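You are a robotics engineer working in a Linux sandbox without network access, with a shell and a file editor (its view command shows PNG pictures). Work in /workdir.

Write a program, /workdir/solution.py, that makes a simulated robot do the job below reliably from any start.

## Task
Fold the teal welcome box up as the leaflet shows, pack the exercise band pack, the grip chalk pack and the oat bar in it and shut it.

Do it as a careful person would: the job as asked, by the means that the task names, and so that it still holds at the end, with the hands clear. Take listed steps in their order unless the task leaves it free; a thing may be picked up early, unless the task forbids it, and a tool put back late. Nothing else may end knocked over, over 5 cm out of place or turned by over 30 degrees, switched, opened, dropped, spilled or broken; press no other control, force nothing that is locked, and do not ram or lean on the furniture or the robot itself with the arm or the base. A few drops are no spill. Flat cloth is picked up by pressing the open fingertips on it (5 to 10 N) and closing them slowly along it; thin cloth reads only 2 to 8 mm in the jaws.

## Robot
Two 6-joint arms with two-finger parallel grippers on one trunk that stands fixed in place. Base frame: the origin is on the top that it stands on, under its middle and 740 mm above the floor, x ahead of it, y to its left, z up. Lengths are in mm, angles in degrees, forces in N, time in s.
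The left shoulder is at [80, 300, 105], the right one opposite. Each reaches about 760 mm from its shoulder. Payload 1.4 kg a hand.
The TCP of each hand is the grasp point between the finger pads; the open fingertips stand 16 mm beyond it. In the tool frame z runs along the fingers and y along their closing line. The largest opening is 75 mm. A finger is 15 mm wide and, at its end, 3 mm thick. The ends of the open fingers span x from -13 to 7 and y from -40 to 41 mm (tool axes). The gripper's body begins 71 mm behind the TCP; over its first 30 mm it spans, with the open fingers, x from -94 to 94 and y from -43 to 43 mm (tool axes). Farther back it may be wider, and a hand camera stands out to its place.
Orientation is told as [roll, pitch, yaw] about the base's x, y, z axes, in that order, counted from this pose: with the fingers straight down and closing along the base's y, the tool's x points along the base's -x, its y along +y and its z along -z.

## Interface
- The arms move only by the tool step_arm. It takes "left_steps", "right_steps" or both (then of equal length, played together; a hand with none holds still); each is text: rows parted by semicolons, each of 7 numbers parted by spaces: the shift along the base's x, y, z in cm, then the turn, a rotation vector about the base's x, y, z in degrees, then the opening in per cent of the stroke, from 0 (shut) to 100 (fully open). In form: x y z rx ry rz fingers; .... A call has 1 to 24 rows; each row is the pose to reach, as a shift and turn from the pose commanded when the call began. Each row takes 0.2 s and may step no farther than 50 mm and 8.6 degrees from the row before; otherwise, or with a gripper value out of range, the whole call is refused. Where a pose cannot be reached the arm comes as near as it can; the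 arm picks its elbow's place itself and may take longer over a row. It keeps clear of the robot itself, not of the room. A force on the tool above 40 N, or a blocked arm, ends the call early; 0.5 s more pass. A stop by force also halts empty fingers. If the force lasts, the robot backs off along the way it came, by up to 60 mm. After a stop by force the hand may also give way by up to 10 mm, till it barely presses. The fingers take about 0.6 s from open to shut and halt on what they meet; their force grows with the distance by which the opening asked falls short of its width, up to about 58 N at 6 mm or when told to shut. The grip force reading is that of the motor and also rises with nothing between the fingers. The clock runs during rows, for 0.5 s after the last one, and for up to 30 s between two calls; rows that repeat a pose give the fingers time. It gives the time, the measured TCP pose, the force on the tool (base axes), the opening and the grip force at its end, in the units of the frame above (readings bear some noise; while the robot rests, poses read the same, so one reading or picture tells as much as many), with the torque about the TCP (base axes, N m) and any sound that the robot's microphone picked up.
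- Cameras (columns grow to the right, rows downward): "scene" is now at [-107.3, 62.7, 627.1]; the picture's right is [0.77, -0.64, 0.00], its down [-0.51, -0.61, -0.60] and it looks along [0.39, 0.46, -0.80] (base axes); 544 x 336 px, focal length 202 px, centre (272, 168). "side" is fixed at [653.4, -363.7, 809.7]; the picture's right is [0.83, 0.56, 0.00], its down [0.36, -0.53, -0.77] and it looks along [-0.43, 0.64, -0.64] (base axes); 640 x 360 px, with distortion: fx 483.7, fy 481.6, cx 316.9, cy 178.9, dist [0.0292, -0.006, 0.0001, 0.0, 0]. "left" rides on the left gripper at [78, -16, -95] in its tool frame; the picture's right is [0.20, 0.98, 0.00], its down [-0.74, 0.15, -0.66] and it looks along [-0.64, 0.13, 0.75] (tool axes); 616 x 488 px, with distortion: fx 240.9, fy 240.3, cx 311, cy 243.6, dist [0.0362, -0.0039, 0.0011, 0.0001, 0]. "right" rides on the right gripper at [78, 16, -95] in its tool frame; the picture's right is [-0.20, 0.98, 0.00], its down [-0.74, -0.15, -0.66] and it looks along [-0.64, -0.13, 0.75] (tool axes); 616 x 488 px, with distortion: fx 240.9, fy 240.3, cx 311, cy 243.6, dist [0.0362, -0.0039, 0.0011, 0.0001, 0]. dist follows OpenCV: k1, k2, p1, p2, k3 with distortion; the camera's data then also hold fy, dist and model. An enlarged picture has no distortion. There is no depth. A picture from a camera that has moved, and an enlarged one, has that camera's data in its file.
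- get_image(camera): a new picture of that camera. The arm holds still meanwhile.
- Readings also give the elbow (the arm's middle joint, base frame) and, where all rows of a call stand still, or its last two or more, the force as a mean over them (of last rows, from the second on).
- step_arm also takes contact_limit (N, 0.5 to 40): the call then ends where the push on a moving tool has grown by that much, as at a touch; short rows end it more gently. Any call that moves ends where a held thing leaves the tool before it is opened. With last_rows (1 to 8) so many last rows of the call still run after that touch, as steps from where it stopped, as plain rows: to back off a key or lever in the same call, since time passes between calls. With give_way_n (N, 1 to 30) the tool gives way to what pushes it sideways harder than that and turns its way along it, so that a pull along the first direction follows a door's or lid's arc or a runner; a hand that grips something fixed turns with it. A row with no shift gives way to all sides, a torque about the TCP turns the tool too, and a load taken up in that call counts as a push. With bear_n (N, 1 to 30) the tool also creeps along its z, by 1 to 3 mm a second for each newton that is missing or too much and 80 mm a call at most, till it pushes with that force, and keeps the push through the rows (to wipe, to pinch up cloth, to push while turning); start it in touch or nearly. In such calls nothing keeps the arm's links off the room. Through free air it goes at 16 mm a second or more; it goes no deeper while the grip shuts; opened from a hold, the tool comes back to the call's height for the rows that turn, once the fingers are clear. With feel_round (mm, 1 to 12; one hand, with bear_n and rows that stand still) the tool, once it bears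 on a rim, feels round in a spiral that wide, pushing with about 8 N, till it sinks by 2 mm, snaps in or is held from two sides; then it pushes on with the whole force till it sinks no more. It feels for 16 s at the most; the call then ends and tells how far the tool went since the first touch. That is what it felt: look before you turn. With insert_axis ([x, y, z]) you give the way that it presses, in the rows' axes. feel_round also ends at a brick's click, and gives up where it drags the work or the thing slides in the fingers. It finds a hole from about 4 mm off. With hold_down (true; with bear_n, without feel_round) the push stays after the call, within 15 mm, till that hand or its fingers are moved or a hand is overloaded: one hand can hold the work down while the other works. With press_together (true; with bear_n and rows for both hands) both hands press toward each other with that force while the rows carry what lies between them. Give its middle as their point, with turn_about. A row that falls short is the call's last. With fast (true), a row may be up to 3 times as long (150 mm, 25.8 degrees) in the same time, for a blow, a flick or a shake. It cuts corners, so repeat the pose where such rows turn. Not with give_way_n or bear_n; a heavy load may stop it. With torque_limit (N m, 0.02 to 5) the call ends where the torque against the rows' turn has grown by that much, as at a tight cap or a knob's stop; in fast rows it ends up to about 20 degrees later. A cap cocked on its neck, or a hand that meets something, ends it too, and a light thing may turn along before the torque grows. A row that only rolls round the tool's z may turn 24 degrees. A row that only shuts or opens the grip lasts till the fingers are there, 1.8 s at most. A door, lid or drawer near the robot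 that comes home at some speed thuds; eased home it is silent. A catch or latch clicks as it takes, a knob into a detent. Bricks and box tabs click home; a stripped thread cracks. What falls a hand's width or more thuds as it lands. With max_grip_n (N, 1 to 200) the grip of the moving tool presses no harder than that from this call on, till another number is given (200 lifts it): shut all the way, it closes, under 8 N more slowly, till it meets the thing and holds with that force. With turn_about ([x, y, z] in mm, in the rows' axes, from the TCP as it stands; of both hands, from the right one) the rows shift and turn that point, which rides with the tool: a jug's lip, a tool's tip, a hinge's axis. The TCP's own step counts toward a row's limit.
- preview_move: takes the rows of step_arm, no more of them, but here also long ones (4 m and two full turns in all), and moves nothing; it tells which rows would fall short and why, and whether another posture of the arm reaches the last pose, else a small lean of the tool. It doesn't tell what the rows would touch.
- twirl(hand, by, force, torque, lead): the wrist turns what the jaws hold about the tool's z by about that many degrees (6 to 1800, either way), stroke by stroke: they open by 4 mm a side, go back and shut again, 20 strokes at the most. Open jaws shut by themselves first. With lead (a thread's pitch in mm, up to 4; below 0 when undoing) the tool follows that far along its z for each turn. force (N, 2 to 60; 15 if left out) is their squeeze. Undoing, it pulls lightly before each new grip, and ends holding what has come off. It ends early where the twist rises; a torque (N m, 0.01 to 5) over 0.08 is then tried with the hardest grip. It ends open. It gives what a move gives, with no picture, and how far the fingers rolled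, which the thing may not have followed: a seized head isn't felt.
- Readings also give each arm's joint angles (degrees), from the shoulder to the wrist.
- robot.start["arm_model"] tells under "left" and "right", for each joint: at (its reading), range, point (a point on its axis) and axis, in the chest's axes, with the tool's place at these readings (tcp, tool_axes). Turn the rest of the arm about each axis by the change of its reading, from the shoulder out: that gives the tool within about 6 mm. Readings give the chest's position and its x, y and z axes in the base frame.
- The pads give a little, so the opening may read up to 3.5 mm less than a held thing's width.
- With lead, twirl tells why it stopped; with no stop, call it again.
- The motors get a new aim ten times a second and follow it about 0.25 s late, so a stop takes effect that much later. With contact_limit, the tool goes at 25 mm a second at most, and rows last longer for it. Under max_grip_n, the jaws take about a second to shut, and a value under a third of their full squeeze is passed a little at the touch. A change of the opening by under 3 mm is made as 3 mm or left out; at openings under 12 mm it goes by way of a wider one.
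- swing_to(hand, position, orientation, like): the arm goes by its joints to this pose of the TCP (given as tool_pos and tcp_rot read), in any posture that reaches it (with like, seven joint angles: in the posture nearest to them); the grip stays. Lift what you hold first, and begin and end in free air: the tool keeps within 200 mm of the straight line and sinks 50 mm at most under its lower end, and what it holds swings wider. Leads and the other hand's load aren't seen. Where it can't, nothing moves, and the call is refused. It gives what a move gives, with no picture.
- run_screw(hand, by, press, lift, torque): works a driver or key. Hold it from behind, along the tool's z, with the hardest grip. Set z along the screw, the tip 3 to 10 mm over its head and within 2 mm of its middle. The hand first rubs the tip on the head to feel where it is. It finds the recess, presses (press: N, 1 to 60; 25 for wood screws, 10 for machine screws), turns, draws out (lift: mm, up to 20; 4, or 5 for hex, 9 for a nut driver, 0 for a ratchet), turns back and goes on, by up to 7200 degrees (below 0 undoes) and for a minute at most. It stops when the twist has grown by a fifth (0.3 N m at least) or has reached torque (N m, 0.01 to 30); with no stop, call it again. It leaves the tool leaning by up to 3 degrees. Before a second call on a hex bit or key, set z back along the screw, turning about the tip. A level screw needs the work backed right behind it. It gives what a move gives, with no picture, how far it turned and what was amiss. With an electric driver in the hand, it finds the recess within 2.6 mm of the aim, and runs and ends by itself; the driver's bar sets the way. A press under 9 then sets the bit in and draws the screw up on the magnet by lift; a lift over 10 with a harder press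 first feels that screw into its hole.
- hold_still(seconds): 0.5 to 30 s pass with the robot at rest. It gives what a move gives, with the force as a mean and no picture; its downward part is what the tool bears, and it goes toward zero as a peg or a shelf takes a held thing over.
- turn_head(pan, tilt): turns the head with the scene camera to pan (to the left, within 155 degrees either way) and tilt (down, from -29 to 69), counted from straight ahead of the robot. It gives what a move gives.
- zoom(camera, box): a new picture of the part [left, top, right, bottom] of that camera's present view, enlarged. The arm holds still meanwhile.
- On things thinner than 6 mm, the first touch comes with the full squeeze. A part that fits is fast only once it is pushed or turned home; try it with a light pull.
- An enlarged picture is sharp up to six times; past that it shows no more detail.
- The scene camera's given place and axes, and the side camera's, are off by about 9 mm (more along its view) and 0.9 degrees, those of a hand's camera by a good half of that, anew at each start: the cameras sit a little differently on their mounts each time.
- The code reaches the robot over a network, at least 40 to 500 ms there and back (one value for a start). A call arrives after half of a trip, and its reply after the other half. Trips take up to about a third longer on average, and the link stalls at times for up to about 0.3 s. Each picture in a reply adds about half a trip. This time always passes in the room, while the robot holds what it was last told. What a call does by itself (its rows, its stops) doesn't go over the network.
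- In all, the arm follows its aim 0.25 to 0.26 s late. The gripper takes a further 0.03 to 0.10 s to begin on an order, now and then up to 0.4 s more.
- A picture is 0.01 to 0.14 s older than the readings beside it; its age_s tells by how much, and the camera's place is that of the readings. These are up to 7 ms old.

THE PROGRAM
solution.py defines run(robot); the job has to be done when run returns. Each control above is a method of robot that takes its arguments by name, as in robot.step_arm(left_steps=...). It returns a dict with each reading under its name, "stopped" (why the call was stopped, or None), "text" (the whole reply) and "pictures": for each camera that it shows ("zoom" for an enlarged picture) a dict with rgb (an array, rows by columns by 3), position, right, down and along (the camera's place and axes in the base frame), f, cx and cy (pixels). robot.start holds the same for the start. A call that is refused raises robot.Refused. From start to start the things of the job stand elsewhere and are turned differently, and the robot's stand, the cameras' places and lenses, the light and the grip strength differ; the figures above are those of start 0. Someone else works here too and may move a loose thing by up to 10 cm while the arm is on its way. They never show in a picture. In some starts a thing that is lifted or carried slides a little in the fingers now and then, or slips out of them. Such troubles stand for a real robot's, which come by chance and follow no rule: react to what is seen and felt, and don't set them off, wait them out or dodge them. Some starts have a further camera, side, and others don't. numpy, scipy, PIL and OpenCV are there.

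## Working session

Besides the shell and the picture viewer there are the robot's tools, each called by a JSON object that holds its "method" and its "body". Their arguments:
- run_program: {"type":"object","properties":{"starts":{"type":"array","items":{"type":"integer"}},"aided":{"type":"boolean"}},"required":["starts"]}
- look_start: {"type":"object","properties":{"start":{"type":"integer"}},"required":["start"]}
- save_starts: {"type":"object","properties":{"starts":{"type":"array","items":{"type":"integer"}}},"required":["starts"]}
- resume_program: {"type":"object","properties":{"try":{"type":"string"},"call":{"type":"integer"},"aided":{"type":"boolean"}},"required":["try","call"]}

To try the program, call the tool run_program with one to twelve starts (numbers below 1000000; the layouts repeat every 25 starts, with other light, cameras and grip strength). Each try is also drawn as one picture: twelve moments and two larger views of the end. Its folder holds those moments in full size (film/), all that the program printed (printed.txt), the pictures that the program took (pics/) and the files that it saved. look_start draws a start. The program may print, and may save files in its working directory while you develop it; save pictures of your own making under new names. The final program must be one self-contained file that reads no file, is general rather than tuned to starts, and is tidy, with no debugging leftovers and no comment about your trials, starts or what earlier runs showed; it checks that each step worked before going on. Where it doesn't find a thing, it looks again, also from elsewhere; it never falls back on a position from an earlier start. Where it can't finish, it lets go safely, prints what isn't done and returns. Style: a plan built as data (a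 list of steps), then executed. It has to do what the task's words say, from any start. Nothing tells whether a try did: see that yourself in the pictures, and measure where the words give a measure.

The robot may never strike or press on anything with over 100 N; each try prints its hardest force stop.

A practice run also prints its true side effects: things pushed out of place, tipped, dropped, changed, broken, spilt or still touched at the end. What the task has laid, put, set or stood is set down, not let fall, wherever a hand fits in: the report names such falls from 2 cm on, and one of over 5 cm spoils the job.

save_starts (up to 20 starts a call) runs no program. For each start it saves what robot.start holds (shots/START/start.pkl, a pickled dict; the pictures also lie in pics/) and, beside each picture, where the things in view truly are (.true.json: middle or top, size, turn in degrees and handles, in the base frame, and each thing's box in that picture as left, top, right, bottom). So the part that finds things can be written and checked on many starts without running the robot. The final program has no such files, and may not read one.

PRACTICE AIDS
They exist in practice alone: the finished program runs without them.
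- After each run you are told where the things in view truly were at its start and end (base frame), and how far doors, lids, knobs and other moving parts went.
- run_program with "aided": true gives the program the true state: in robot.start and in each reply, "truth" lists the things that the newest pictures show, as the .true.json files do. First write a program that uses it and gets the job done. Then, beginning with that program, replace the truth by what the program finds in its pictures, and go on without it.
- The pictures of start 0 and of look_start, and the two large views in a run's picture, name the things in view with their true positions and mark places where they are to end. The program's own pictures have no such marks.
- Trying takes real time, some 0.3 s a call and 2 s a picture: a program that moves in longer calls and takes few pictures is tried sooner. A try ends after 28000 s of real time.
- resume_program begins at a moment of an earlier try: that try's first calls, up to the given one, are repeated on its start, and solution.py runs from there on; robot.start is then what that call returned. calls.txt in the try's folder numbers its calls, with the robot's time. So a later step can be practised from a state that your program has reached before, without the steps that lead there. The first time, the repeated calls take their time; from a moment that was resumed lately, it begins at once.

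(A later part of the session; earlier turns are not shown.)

```bash
cd /workdir && ls && wc -l src/*.py tools/*.py exp/*.py
```

```text
__pycache__
exp
mk.sh
pics
runs
shots
solution.py
src
start0
tmp
tools
   97 src/a_geom.py
  255 src/b_arm.py
   29 src/box0.py
  297 src/c_vis.py
  200 src/d_cal.py
   45 src/dev.py
   93 src/e_act.py
  132 src/f_fold.py
   94 src/lib0.py
   14 src/tips0.py
   37 src/vis0.py
   13 tools/edge.py
   19 tools/mont.py
   64 tools/off.py
   16 tools/rect.py
   13 tools/truth.py
   16 exp/e1.py
   16 exp/e10.py
    8 exp/e11.py
    4 exp/e12.py
    8 exp/e2.py
   23 exp/e3.py
   19 exp/e4.py
   14 exp/e5.py
   21 exp/e6.py
   17 exp/e7.py
   13 exp/e8.py
   13 exp/e9.py
 1590 total
```

```bash
cd /workdir && cat src/a_geom.py src/b_arm.py
```

```text
import cv2
import numpy as np
from scipy.optimize import least_squares
from scipy.spatial.transform import Rotation

HANDS = ("left", "right")
SIGN = {"left": 1, "right": -1}
EX, EY, EZ = np.eye(3)
DOWN = np.diag([-1.0, 1.0, -1.0])


class Trouble(Exception):
    """A step did not work."""


# ------------------------------------------------------------------ geometry

def vec(*a):
    return np.array(a, float)


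def unit(v):
    v = np.asarray(v, float)
    return v / np.linalg.norm(v)


def rot(v):
    """Rotation matrix of a rotation vector in degrees."""
    return cv2.Rodrigues(np.radians(np.asarray(v, float)))[0]


def rotvec(R):
    return np.degrees(Rotation.from_matrix(R).as_rotvec())


def rot_z(a):
    return rot([0, 0, a])


def sind(a):
    return np.sin(np.radians(a))


def cosd(a):
    return np.cos(np.radians(a))


def heading(v):
    return np.degrees(np.arctan2(v[1], v[0]))


def wrap(a):
    return (a + 180) % 360 - 180


def frame(z, y):
    """Tool axes with the fingers along z, closing as nearly along y as can be."""
    z, y = unit(z), np.asarray(y, float)
    y = unit(y - z * (y @ z))
    return np.column_stack([np.cross(y, z), y, z])


def pointing(azimuth, tilt, roll):
    """Tool axes: the fingers lean by tilt toward azimuth. At roll 0 they close in the plane of that lean,
    with the camera to the right of it."""
    return rot_z(azimuth) @ rot([0, -tilt, 0]) @ rot_z(90 + roll) @ DOWN


def project(cam, P):
    d = np.asarray(P, float) - cam["position"]
    z = np.maximum(d @ cam["along"], 1.0)
    x, y = d @ cam["right"] / z, d @ cam["down"] / z
    if cam.get("dist") is not None:
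        k1, k2, p1, p2, _ = cam["dist"]
        r2 = np.minimum(x * x + y * y, 4.0)
        k = 1 + k1 * r2 + k2 * r2 * r2
        x, y = x * k + 2 * p1 * x * y + p2 * (r2 + 2 * x * x), y * k + p1 * (r2 + 2 * y * y) + 2 * p2 * x * y
    return np.stack([cam["cx"] + cam["f"] * x, cam["cy"] + cam.get("fy", cam["f"]) * y], -1)


def cam_axes(cam):
    return np.column_stack([cam["right"], cam["down"], cam["along"]])


def placed(cam, p, A):
    return dict(cam, position=p, right=A[:, 0], down=A[:, 1], along=A[:, 2])


def shifted(cam, x):
    """The camera moved by x[:3] and turned by x[3:6], in base axes."""
    return placed(cam, cam["position"] + x[:3], rot(x[3:6]) @ cam_axes(cam))


def sample(img, uv):
    uv = uv.astype(np.float32) - 0.5
    return cv2.remap(img, uv[..., 0], uv[..., 1], cv2.INTER_LINEAR, borderValue=(np.nan,) * 3)


# ---------------------------------------------------------------------- arms

JOINTS = [0, 1, 3, 4, 5, 6]
TIP = 16.0
# Spread of an arm's unknown errors: camera mount, joint zeros, foot, joint scales, sag.
ARM_SPREAD = np.r_[[6] * 3, [0.4] * 3, 1, 1, 1, 2, 2, 2, 6, 6, 2.5, 0.5, 0.8, 0.3, 0.6, 1.5, 0.6, 0.6, 0.5, 0.3, 0.12, 0.15]
STIFFNESS = vec(80, 80, 80, 10, 10, 10)
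PLAY = vec(0.16, 0.07, 0.04, 0.05, 0.07, 0.07)
HAND_BALLS = np.array([[0, 0, 0, 14], [0, 0, -35, 22], [0, 0, -86, 43], [0, 0, -130, 36], [0, 0, -170, 34],
                       [76, 0, -90, 22], [-76, 0, -90, 20], [45, 0, -86, 28], [-45, 0, -86, 28]], float)
POST_BALLS = np.array([[0, 0, 20, 50]] + [[-0.2 * z, 0, z, 28] for z in range(70, 500, 40)], float)


def room(a, b):
    """The least distance between two sets of balls."""
    return (np.linalg.norm(a[:, None, :3] - b[None, :, :3], axis=2) - a[:, None, 3] - b[None, :, 3]).min()


class Arm:
    """One arm: its model, its measured errors and what it was last told."""

    def __init__(self, hand, start):
        m = start["arm_model"][hand]
        chest = np.round(np.array(start["chest position"]) / 5) * 5
        self.hand = hand
        self.at = np.array(m["at"])[JOINTS]
        self.lo, self.hi = (np.array(m["range"])[JOINTS] + [1.5, -1.5]).T
        self.points = np.array(m["point"])[JOINTS] + chest
        self.axes = np.array([unit(m["axis"][j]) for j in JOINTS])
        self.tcp = np.array(m["tcp"]) + chest
        self.tool = frame(m["tool_axes"][2], m["tool_axes"][1])
        cam = start["pictures"][hand]
        self.lens = {k: v for k, v in cam.items() if k != "rgb"}
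        self.mount = self.tool.T @ (cam["position"] - self.tcp), self.tool.T @ cam_axes(cam)
        self.err = np.zeros(len(ARM_SPREAD))
        self.q = self.at.copy()          # joints as read
        self.aim = self.at.copy()        # joints as wanted
        self.told = self.at.copy()       # joints as commanded
        self.way = np.zeros(6)           # the way each joint last moved, -1 to 1
        self.lag = np.ones((2, 6))       # friction lag as a share of the usual one, for each way
        self.grip = 100.0
        self.push = np.zeros(3)          # the force that the fingertips are to exert

    def chain(self, q):
        """Tool pose, joint points and joint axes of the faultless arm."""
        R, t, P, A = np.eye(3), np.zeros(3), [], []
        for point, axis, a in zip(self.points, self.axes, np.radians(q - self.at)):
            P.append(R @ point + t)
            A.append(R @ axis)
            R = R @ cv2.Rodrigues(axis * a)[0]
            t = P[-1] - R @ point
        return R @ self.tcp + t, R @ self.tool, np.array(P), np.array(A)

    def load(self, q):
        """Rough gravity torques at the shoulder and the elbow."""
        upper, fore, tool = sind(q[1]), sind(q[1] + q[2] - 13), sind(q[1] + q[2] + q[3])
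        elbow = 5.0 * fore + 1.0 * tool
        return vec(elbow + 8.5 * upper, elbow)

    def pose(self, q=None, err=None, way=None):
        """Where the tool truly is at these joint readings."""
        q, e = self.q if q is None else q, self.err if err is None else err
        true = q + e[6:12] + e[18:24] * (q - self.at) / 90
        true[1:3] += e[24:26] * (self.load(q) - [7, 5])
        if way is not None:
            true -= PLAY * way
        p, R = self.chain(true)[:2]
        B = rot(e[15:18])
        return B @ (p - self.points[0]) + self.points[0] + e[12:15], B @ R

    def tip(self, q=None):
        """The point between the fingertips, and the tool's axes."""
        p, R = self.pose(q)
        return p + R[:, 2] * TIP, R

    def camera(self, q=None, err=None, way=None):
        e = self.err if err is None else err
        p, R = self.pose(q, e, way)
        return p + R @ (self.mount[0] + e[:3]), R @ rot(e[3:6]) @ self.mount[1]

    def solve(self, p, R, q=None, turn_weight=150.0):
        """Joint readings that bring the fingertips to a pose, and by how much they miss it."""
        q = np.array(self.aim if q is None else q)
        w = np.r_[1, 1, 1, [turn_weight] * 3]
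        for _ in range(40):
            at, A = self.tip(q)
            miss = np.r_[p - at, cv2.Rodrigues(R @ A.T)[0].ravel()] * w
            if np.abs(miss).max() < 0.05:
                break
            t, A, points, axes = self.chain(q)
            jac = np.vstack([np.cross(axes, t + A[:, 2] * TIP - points).T, axes.T]) * w[:, None]
            slope = jac.T @ miss
            jac[:, ((q <= self.lo) & (slope < 0)) | ((q >= self.hi) & (slope > 0))] = 0
            step = np.degrees(np.linalg.solve(jac.T @ jac + 10 * np.eye(6), jac.T @ miss))
            if np.abs(step).max() < 0.003:
                break
            q = np.clip(q + step * min(1, 20 / np.abs(step).max()), self.lo, self.hi)
        return q, np.linalg.norm(miss)

    def reach(self, p, R):
        """Like solve, but from a natural posture instead of the present one."""
        yaw = heading(p - 190 * R[:, 2] - self.points[0])
        q = vec(yaw * self.axes[0][2], 10, 100, 60, 90, 0)
        roll = wrap(heading(rot_z(-yaw) @ R[:, 1]) - 90) * self.axes[5][2]
        q[5] = np.clip(roll, -110, 110)
        return self.solve(np.asarray(p, float), R, q)

    def spheres(self, q):
        """Balls (x, y, z, radius) that roughly fill the hand, and those that fill the arm up to the forearm."""
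        p, R, P, A = self.chain(q)
        hand = [[*(p + R @ ball[:3]), ball[3]] for ball in HAND_BALLS]
        hand += [[*P[3], 38], [*(P[4] + A[4] * 20 * np.sign(A[4] @ (P[4] - P[5]))), 38]]
        limbs = [[*(P[0] * [1, 1, 0] + [0, 0, 45]), 42]]
        limbs += [[*(P[1] + (P[2] - P[1]) * t), 37] for t in np.linspace(0, 1, 7)]
        limbs += [[*(P[2] + (P[3] - P[2]) * t), 35] for t in (0.2, 0.4, 0.6, 0.8)]
        return np.array(hand), np.array(limbs)

    def friction(self, q):
        """The usual lag of each joint behind its command."""
        shoulder, elbow = np.abs(self.load(q))
        return vec(0.5, 0.45 + 0.1 * shoulder, 0.6 + 0.1 * elbow, 0.92, 0.95, 0.97)

    def command(self, q, way, push):
        """The joints to command so that the arm stands at q and its fingertips exert push."""
        p, R, points, axes = self.chain(q)
        torque = np.cross(axes, p + R[:, 2] * TIP - points) @ push / 1000
        return q + np.degrees(torque / STIFFNESS) + way * self.friction(q) * np.where(way > 0, self.lag[1], self.lag[0])

    def give(self, direction):
        """How far the fingertips yield to one newton along a direction."""
        p, R, points, axes = self.chain(self.aim)
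        return float(((np.cross(axes, p + R[:, 2] * TIP - points) @ direction) ** 2 / STIFFNESS).sum() / 1000)

    def learn(self, moved):
        """Refine the friction lag from where a free move came to rest."""
        lag = (self.told - self.q) * self.way / self.friction(self.q)
        for j in np.nonzero((np.abs(moved) > 1.5) & (np.abs(self.way) > 0.99) & (np.abs(lag - 1) < 0.9))[0]:
            k = int(self.way[j] > 0)
            gap = lag[j] - self.lag[k, j]
            self.lag[k, j] += 0.3 * gap
            self.lag[1 - k, j] += 0.1 * gap

    def line(self, poses, step=25.0, turn=6.0):
        """Rows (joints, opening, push) along straight lines through poses (p, R[, opening[, push]])."""
        q, grip, push, rows = self.aim, self.grip, self.push, []
        p, R = self.tip(q)
        for goal in poses:
            grip = goal[2] if len(goal) > 2 and goal[2] is not None else grip
            before, push = push, np.array(goal[3] if len(goal) > 3 else (0, 0, 0), float)
            dp, dr = goal[0] - p, rotvec(goal[1] @ R.T)
            n = int(max(np.linalg.norm(dp) / step, np.linalg.norm(dr) / turn) * 0.999) + 1
            for k in range(1, n + 1):
                q, miss = self.solve(p + dp * k / n, rot(dr * k / n) @ R, q, 40.0)
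                if miss > 12:
                    raise Trouble(f"the {self.hand} arm does not reach {np.round(goal[0])}")
                rows.append((q, grip, before + (push - before) * k / n))
            p, R = goal[:2]
        return rows

    def arc(self, goal, grip=None, start=None):
        """Rows that turn all joints evenly to the goal's joints."""
        start = self.aim if start is None else start
        ends = [self.chain(start + (goal - start) * k / 6)[:2] for k in range(7)]
        n = max(max(np.linalg.norm(b[0] - a[0]) / 36, np.linalg.norm(rotvec(b[1] @ a[1].T)) / 6.5)
                for a, b in zip(ends, ends[1:]))
        n = int(6 * n) + 1
        return [(start + (goal - start) * k / n, self.grip if grip is None else grip, np.zeros(3)) for k in range(1, n + 1)]


class Body:
    """The robot: plays joint rows on both arms and keeps the newest readings."""

    def __init__(self, robot):
        self.robot = robot
        self.arms = {h: Arm(h, robot.start) for h in HANDS}
        self.reply = robot.start
        self.heard = ""

    def note(self, reply):
        self.reply = reply
        self.heard += reply["text"].lower()
        for h, arm in self.arms.items():
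            arm.q = np.array(reply[h + "_joint angles"])[JOINTS]
        return reply

    def gap(self, hand):
        return self.reply[hand + "_finger_gap"]

    def clearance(self, hand, q, other=None):
        """Room between an arm at joints q and the rest of the robot."""
        mate = self.arms["right" if hand == "left" else "left"]
        own, limbs = self.arms[hand].spheres(q)
        rest = np.vstack([*mate.spheres(mate.aim if other is None else other), POST_BALLS])
        return min(room(own, limbs[:7]), room(np.vstack([own, limbs]), rest))

    def play(self, free=False, **rows):
        """Play rows, each joint led by its friction lag. With free, nothing is being touched."""
        options = {k: rows.pop(k) for k in list(rows) if k not in HANDS}
        n = max(len(r) for r in rows.values())
        last = {h: (self.arms[h].aim, self.arms[h].told, self.arms[h].way) for h in rows}
        began = {h: self.arms[h].aim for h in rows}
        plan = []
        for k in range(n):
            goal, parts = {}, 1
            for h, r in rows.items():
                arm, (q0, told0, way) = self.arms[h], last[h][:3]
                q, grip, push = r[min(k, len(r) - 1)]
                way = np.clip(way + (q - q0) / 0.12, -1, 1)
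                goal[h] = (q, arm.command(q, way, push), way, grip, push)
                (p0, R0), (p1, R1) = arm.chain(told0)[:2], arm.chain(goal[h][1])[:2]
                parts = max(parts, int(max(np.linalg.norm(p1 - p0) / 47, np.linalg.norm(rotvec(R1 @ R0.T)) / 8.3)) + 1)
            for i in range(1, parts + 1):
                plan.append({h: (*(a + (b - a) * i / parts for a, b in zip(last[h][:2], goal[h][:2])), *goal[h][2:])
                             for h in rows})
            last = goal
        for k in range(0, len(plan), 24):
            part, text = plan[k:k + 24], {}
            for h in rows:
                arm = self.arms[h]
                p0, R0 = arm.chain(arm.told)[:2]
                poses = [(*arm.chain(row[h][1])[:2], row[h][3]) for row in part]
                text[h + "_steps"] = "; ".join(
                    " ".join(f"{v:.3f}" for v in (*(p - p0) / 10, *rotvec(R @ R0.T), np.clip(g, 0, 100))) for p, R, g in poses)
            reply = self.note(self.robot.step_arm(**text, **options))
            stopped = reply["stopped"] or ("out of reach" if "out of reach" in reply["text"] else None)
            for h in rows:
                arm = self.arms[h]
                arm.aim, arm.told, arm.way, arm.grip, arm.push = part[-1][h]
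                if stopped:
                    arm.aim, arm.told, arm.way, arm.push = arm.q.copy(), arm.q.copy(), np.zeros(6), np.zeros(3)
            if stopped:
                return stopped
        if free:
            for h in rows:
                self.arms[h].learn(self.arms[h].aim - began[h])
        return None

    def trim(self, *hands, within=1.2):
        """Nudge free hands that came to rest off their aim."""
        for _ in range(3):
            rows = {}
            for h in hands:
                arm = self.arms[h]
                off = arm.aim - arm.q
                if np.linalg.norm(arm.tip(arm.aim)[0] - arm.tip()[0]) > within or np.abs(off).max() > 1.0:
                    for j in np.nonzero((off * arm.way > 0.08) & (np.abs(arm.way) > 0.99))[0]:
                        k = int(arm.way[j] > 0)
                        arm.lag[k, j] = min(2.0, arm.lag[k, j] + abs(off[j]) / arm.friction(arm.q)[j])
                    arm.way = np.where(np.abs(off) > 0.08, np.sign(off), 0.5 * arm.way)
                    rows[h] = [(arm.aim, arm.grip, arm.push)]
            if not rows:
                return
            self.play(**rows)
```

```bash
cd /workdir && cat src/c_vis.py
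```

```text
# ----------------------------------------------------------------- the blank
# Box axes: origin under the middle of the floor, x toward the lid, z up.

EAR = [(57.5, 85), (57.5, 130.5), (61, 134.2), (94, 134.2), (108.5, 109.5), (109.5, 85)]
FRONT_EAR = [(-x, y) for x, y in EAR]
WING = [(114.5, 77.2), (117, 87), (123, 96), (132, 105), (143, 114), (160, 125), (193, 125), (210, 77.2)]
NOTCH = [(-101, 0), (-102.5, 5.5), (-106, 9.3), (-111.5, 11)]
TUCK_END = [(216, 72), (250, 72), (259, 69.6), (265.6, 63), (268, 54), (268, 0)]
HALF_OUTLINE = [
    NOTCH + [(-111.5, 85)] + FRONT_EAR[:0:-1],
    [(-55.5, 136), (-55.5, 146.3), (-51.5, 146.3), (-48.5, 208), (-39, 208)], [(-18, 208), (18, 208)],
    [(39, 208), (48.5, 208), (51.5, 146.3), (55.5, 146.3), (55.5, 136)],
    EAR[1:], WING[1:] + [(216, 77.2)] + TUCK_END,
    [(-17, 79), (-17, 83.6), (-39.5, 83.6), (-39.5, 79), (-17, 79)],
    [(17, 79), (39.5, 79), (39.5, 83.6), (17, 83.6), (17, 79)]]


def box_panels():
    """Each panel's parent, a point on its crease, the crease's axis, and its outline in the flat blank."""
    def both(half):
        return half + [(x, -y) for x, y in half[::-1] if y]

    panels = {"floor": (None, (0, 0), EY, both([(-54, 88.3), (54, 88.3)])),
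              "front": ("floor", (-54, 0), EY, both(NOTCH + [(-111.5, 85), (-54, 85)])),
              "back": ("floor", (54, 0), -EY, both([(54, 85), (112.2, 85)])),
              "lid": ("back", (112.2, 0), -EY, both([(112.2, 77.2), (216, 77.2)])),
              "tuck": ("lid", (216, 0), -EY, both(TUCK_END))}
    for h, s in SIGN.items():
        for name, parent, outline in (
                ("front ear", "front", FRONT_EAR), ("back ear", "back", EAR), ("wing", "lid", WING),
                ("wall", "floor", [(-55.5, 88.3), (-55.5, 146.3), (55.5, 146.3), (55.5, 88.3)]),
                ("top", h + " wall", [(-51.5, 146.3), (-51.5, 153.1), (51.5, 153.1), (51.5, 146.3)]),
                ("inner", h + " top", [(-51.5, 153.1), (-48.5, 208), (48.5, 208), (51.5, 153.1)])):
            panels[f"{h} {name}"] = (parent, (0, s * outline[0][1]), s * EX, [(x, s * y) for x, y in outline])
    return panels


PANELS = box_panels()


def panel_pose(name, folds):
    """The turn and shift that take a panel from the flat blank to where it is with creases bent by folds."""
    parent, point, axis, _ = PANELS[name]
    if parent is None:
        return np.eye(3), np.zeros(3)
    (A, t), R, pivot = panel_pose(parent, folds), rot(axis * folds.get(name, 0)), vec(*point, 1.5)
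    return A @ R, A @ (pivot - R @ pivot) + t


def on_panel(name, folds, *P):
    R, t = panel_pose(name, folds)
    return R @ vec(*P) + t


def flat_outline():
    """Points along the cut edges of the flat blank, with their outward normals."""
    points, normals = [], []
    for line in HALF_OUTLINE:
        for a, b in zip(np.array(line, float), np.array(line[1:], float)):
            n, t = max(1, round(np.linalg.norm(b - a) / 5)), unit(b - a)
            for k in range(n):
                for s in (1, -1):
                    points.append([*((a + (b - a) * (k + 0.5) / n) * [1, s]), 3])
                    normals.append([-t[1], t[0] * s, 0])
    return np.array(points), np.array(normals)


FLAT_POINTS, FLAT_NORMALS = flat_outline()


def panel_rims():
    """Each panel's mask, and points round both its faces with their outward normals and whether the edge is cut."""
    masks, rims = {}, {}
    for name, (_, _, _, outline) in PANELS.items():
        outline = np.array(outline, float)
        masks[name] = cv2.fillPoly(np.zeros((1200, 1200), np.uint8), [np.round(outline * 2 + 600).astype(np.int32)], 1)
        turning = np.sign(cv2.contourArea(outline.astype(np.float32), True))
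        rim = []
        for a, b in zip(outline, np.roll(outline, -1, 0)):
            n, t = max(1, round(np.linalg.norm(b - a) / 5)), unit(b - a) * turning
            rim += [[*(a + (b - a) * (k + 0.5) / n), z, t[1], -t[0], 0] for k in range(n) for z in (0, 3)]
        rims[name] = np.array(rim)
    return masks, rims


MASKS, RIMS = panel_rims()
OUTSIDE = {name: cv2.distanceTransform(1 - mask, cv2.DIST_L2, 5) / 2 for name, mask in MASKS.items()}


def hand_points(gap):
    """Points on a hand's surface, in tool axes from the fingertips."""
    points = []
    for z in np.arange(0, 88, 8.0):
        wide, thick = 6.5 + z / 4, 3 + z / 4.6
        points += [(x * wide, s * (gap / 2 + y * thick), -z) for s in (1, -1) for x in (-1, 0, 1) for y in (0, 1)]
    points += [(x, y, z) for x in np.linspace(-94, 94, 17) for y in np.linspace(-43, 43, 8) for z in (-87, -102, -117)]
    points += [(33 * cosd(a), 33 * sind(a), -z) for a in range(0, 360, 30) for z in range(130, 220, 14)]
    return np.array(points)


def card_room(points, folds):
    """The least distance from points in box axes to the card."""
    least = np.inf
    for name in PANELS:
        R, t = panel_pose(name, folds)
        P = (points - t) @ R
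        u, v = np.clip(P[:, :2] * 2 + 600.5, 0, 1199).astype(int).T
        least = min(least, np.hypot(OUTSIDE[name][v, u], P[:, 2] - 1.5).min() - 1.5)
    return least


def first_card(origin, points, poses):
    """For rays through points: how far along each the first card lies (1 at the point), and whether it shows a face."""
    near, face = np.full(len(points), np.inf), np.zeros(len(points), bool)
    for name, (R, t) in poses.items():
        o, d = (origin - t) @ R, (points - origin) @ R
        for z in (0, 3):
            s = (z - o[2]) / np.where(np.abs(d[:, 2]) < 1e-6, 1e-6, d[:, 2])
            u, v = np.clip((o[:2] + s[:, None] * d[:, :2]) * 2 + 600.5, 0, 1199).astype(int).T
            hit = (MASKS[name][v, u] > 0) & (s > 0) & (s < near)
            near[hit], face[hit] = s[hit], (o[2] > 1.5) == (z == 3)
    return near, face


def rim_points(folds, chosen=None):
    """The rim points of the folded box and their normals and tangents, all or only the chosen."""
    parts = []
    for name, rim in RIMS.items():
        R, t = panel_pose(name, folds)
        parts.append(np.hstack([rim[:, :3] @ R.T + t, rim[:, 3:] @ R.T, np.cross(EZ, rim[:, 3:]) @ R.T]))
    parts = np.vstack(parts)
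    return np.split(parts if chosen is None else parts[chosen], 3, axis=1)


RIM_PANEL = np.array([name for name, rim in RIMS.items() for _ in rim])


def seen_rims(cam, folds, balls):
    """Which rim points show as an edge of the teal, with no ball of the arms before them."""
    poses, origin = {name: panel_pose(name, folds) for name in PANELS}, cam["position"]
    P, N, T = rim_points(folds)
    rays = (P - origin) / np.linalg.norm(P - origin, axis=1)[:, None]
    out = np.cross(rays, T)
    slant = (out * N).sum(1)
    out *= (np.sign(slant) / np.linalg.norm(out, axis=1))[:, None]
    near, face = first_card(origin, P - N * 1.0, poses)
    seen = face & (np.abs(near - 1) < 0.002) & first_card(origin, P - out * 3, poses)[1]
    for step in (0.9, 1.8):
        seen &= ~first_card(origin, P + out * step, poses)[1]
    for *middle, radius in balls:
        d = vec(*middle) - origin
        along = rays @ d
        seen &= (d @ d - along ** 2 > (radius + 4) ** 2) | (along > np.linalg.norm(P - origin, axis=1) + radius)
    return np.nonzero(seen)[0]


def teal_maps(rgb):
    """How teal each pixel is, whether it counts as card, and its brightness."""
    r, g, b = cv2.split(cv2.GaussianBlur(rgb.astype(np.float32), (0, 0), 0.7))
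    total, teal = r + g + b + 12, (g + b) / 2 - r
    card = (2 * teal / total > 0.27) & ((b - g) / total < 0.2) & ((g - b) / total < 0.13)
    return teal, card.astype(np.float32), total / 3


def find_edges(maps, cam, P, N, T, span):
    """For outline points P with normals N and tangents T, the nearest place across the outline where the card ends."""
    teal, card, light = maps
    uv = project(cam, P)
    t = project(cam, P + T * 0.5) - uv
    n = np.column_stack([t[:, 1], -t[:, 0]])
    n /= np.linalg.norm(n, axis=1)[:, None] + 1e-9
    n *= np.sign(((project(cam, P + N * 0.5) - uv) * n).sum(1))[:, None]
    d = P - cam["position"]
    ok = (d @ cam["along"] > 0.45 * np.linalg.norm(d, axis=1)) & (uv > 2).all(1) & (uv < vec(*teal.shape[::-1]) - 2).all(1)
    s = np.arange(-span - 3, span + 3.1, 0.5)
    grid = np.where(ok[:, None, None], uv[:, None] + n[:, None] * s[None, :, None], 0)
    T, C, L = sample(teal, grid), sample(card, grid) > 0.5, sample(light, grid)
    hit = np.zeros(C.shape, bool)
    hit[:, 6:-7] = C[:, 6:-7] & ~C[:, 7:-6] & C[:, 2:-11] & ~C[:, 10:-3]
    nearest = np.where(hit, np.abs(s), 1e3).argmin(1)
    ok &= hit.any(1)
    off = np.zeros(len(P))
    for i in np.nonzero(ok)[0]:
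        j = nearest[i]
        a = T[i, j - 6:j + 8]
        half = (a[:4].mean() + a[-4:].min()) / 2
        k = np.argmax(a < half)
        hidden = a[-4:].min() > -3 and L[i, j + 6] < 0.8 * L[i, j - 5]
        if np.isnan(a).any() or hidden or k == 0:
            ok[i] = False
        else:
            off[i] = s[j - 7 + k] + 0.5 * (a[k - 1] - half) / (a[k - 1] - a[k])
    return ok, uv + n * off[:, None], n


def fit_outline(cam, place, spread, spans):
    """Fit a picture to the flat blank. place(x) gives the camera in box axes for parameters x.

    Returns x, its information matrix, and the count of outline points that agree."""
    maps, x, spread = teal_maps(cam["rgb"]), np.zeros(len(spread)), np.asarray(spread, float)
    for span in spans:
        ok, found, n = find_edges(maps, place(x), FLAT_POINTS, FLAT_NORMALS, np.cross(EZ, FLAT_NORMALS), span)

        def miss(x):
            return ((project(place(x), FLAT_POINTS[ok]) - found[ok]) * n[ok]).sum(1)

        scale = max(0.5, span / 5)
        for _ in range(4):
            r = miss(x)
            jac = np.column_stack([(miss(x + d) - r) / 0.01 for d in np.eye(len(x)) * 0.01])
            w = 1 / (1 + (r / scale) ** 2) / scale ** 2 / (4 if span > 6 else 1)
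            info = jac.T @ (jac * w[:, None])
            x = x - np.linalg.solve(info + np.diag(spread ** -2), jac.T @ (w * r) + x / spread ** 2)
    return x, info, int((np.abs(miss(x)) < 1).sum())


def fit_box(cam, box, folds, spread, balls, spans):
    """Fit the box's place and the angles of the creases named in spread to a picture.

    Returns the place, the angles, their standard errors, and for each panel the rim points that agree and that should show."""
    maps, names = teal_maps(cam["rgb"]), list(spread)[1:]
    spread = np.r_[spread["box"], [spread[n] for n in names]]
    x = np.zeros(len(spread))

    def state(x):
        return in_box(cam, box + x[:3]), {**folds, **{n: folds.get(n, 0) + v for n, v in zip(names, x[3:])}}

    for span in spans:
        view, bent = state(x)
        R = rot_z(-box[2] - x[2])
        seen = seen_rims(view, bent, np.column_stack([(balls[:, :3] - [*(box + x[:3])[:2], 0]) @ R.T, balls[:, 3]]))
        ok, found, n = find_edges(maps, view, *rim_points(bent, seen), span)

        def miss(x):
            view, bent = state(x)
            return ((project(view, rim_points(bent, seen[ok])[0]) - found[ok]) * n[ok]).sum(1)

        scale = max(0.7, span / 5)
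        jac = np.column_stack([(miss(x + d) - miss(x)) / 0.01 for d in np.eye(len(x)) * 0.01])
        for _ in range(4):
            r = miss(x)
            w = 1 / (1 + (r / scale) ** 2) / scale ** 2 / 4
            info = jac.T @ (jac * w[:, None]) + np.diag(spread ** -2.0)
            x = x - np.linalg.solve(info, jac.T @ (w * r) + x / spread ** 2)
    agree = RIM_PANEL[seen[ok][np.abs(miss(x)) < 1.5]]
    errors = dict(zip(["x", "y", "yaw"] + names, np.sqrt(np.diag(np.linalg.inv(info)))))
    return box + x[:3], state(x)[1], errors, {name: ((agree == name).sum(), (RIM_PANEL[seen] == name).sum()) for name in PANELS}


def in_box(cam, box):
    """The camera in the axes of a box that stands at (x, y, yaw)."""
    R = rot_z(-box[2])
    return placed(cam, R @ (cam["position"] - [box[0], box[1], 0]), R @ cam_axes(cam))


def search_blank(cam):
    """Rough (x, y, yaw) of the flat blank: the turn and shift that best cover the teal on the table."""
    cell, x0, y0, n = 4.0, -200.0, -400.0, (190, 290)
    X, Y = np.meshgrid(x0 + cell * np.arange(n[0]), y0 + cell * np.arange(n[1]), indexing="ij")
    uv = project(cam, np.dstack([X, Y, X * 0 + 3]))
    teal, card, light = (np.nan_to_num(sample(m, uv)) for m in teal_maps(cam["rgb"]))
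    evidence = (card - (teal < -0.12 * light)).astype(np.float32)
    half = np.array([p for line in HALF_OUTLINE[:6] for p in line], float)
    shape = np.vstack([half, half[::-1] * [1, -1]])
    best, r = (0, None), 76
    padded = np.pad(evidence, r)
    for yaw in range(-180, 180, 3):
        model = np.zeros((2 * r + 1, 2 * r + 1), np.float32)
        cv2.fillPoly(model, [np.round((shape @ rot_z(yaw)[:2, :2].T)[:, ::-1] / cell + r).astype(np.int32)], 1)
        score = cv2.matchTemplate(padded, 2 * model - cv2.dilate(model, np.ones((9, 9))), cv2.TM_CCORR) / model.sum()
        i, j = np.unravel_index(score.argmax(), score.shape)
        if score[i, j] > best[0]:
            best = (score[i, j], vec(x0 + cell * i, y0 + cell * j, yaw))
    return best[1] if best[0] > 0.45 else None


def find_tip(cam, p, R, side):
    """The pixel of the apex of one open finger, seen against something lighter."""
    red = cv2.GaussianBlur(cam["rgb"][..., 0].astype(np.float32), (0, 0), 0.6)
    origin = project(cam, p + R @ [0, 39 * side, TIP])
    d = unit(origin - project(cam, p + R @ [0, 40 * side, -4])) * cam["f"] / 135
    across = vec(-d[1], d[0])
    A, B = np.meshgrid(np.arange(-26, 22, 0.1), np.arange(-22, 22, 0.1), indexing="ij")
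    patch = np.nan_to_num(sample(red, origin + A[..., None] * d + B[..., None] * across))
    back, finger = np.median(patch[200:]), np.percentile(patch[:60], 8)
    dark = cv2.morphologyEx((patch < (finger + back) / 2).astype(np.uint8), cv2.MORPH_OPEN, np.ones((9, 9)))
    labels = cv2.connectedComponents(dark)[1]
    root = labels[:5][labels[:5] > 0]
    if not len(root) or back < 1.4 * finger:
        return None
    blob = labels == np.bincount(root).argmax()
    i = np.nonzero(blob.any(1))[0].max()
    if not 70 < i < 440 or blob[i - 20].sum() > 100:
        return None
    return origin + A[i, 0] * d + (B[0, 0] + 0.1 * np.nonzero(blob[i - 20:i - 5])[1].mean()) * across
```

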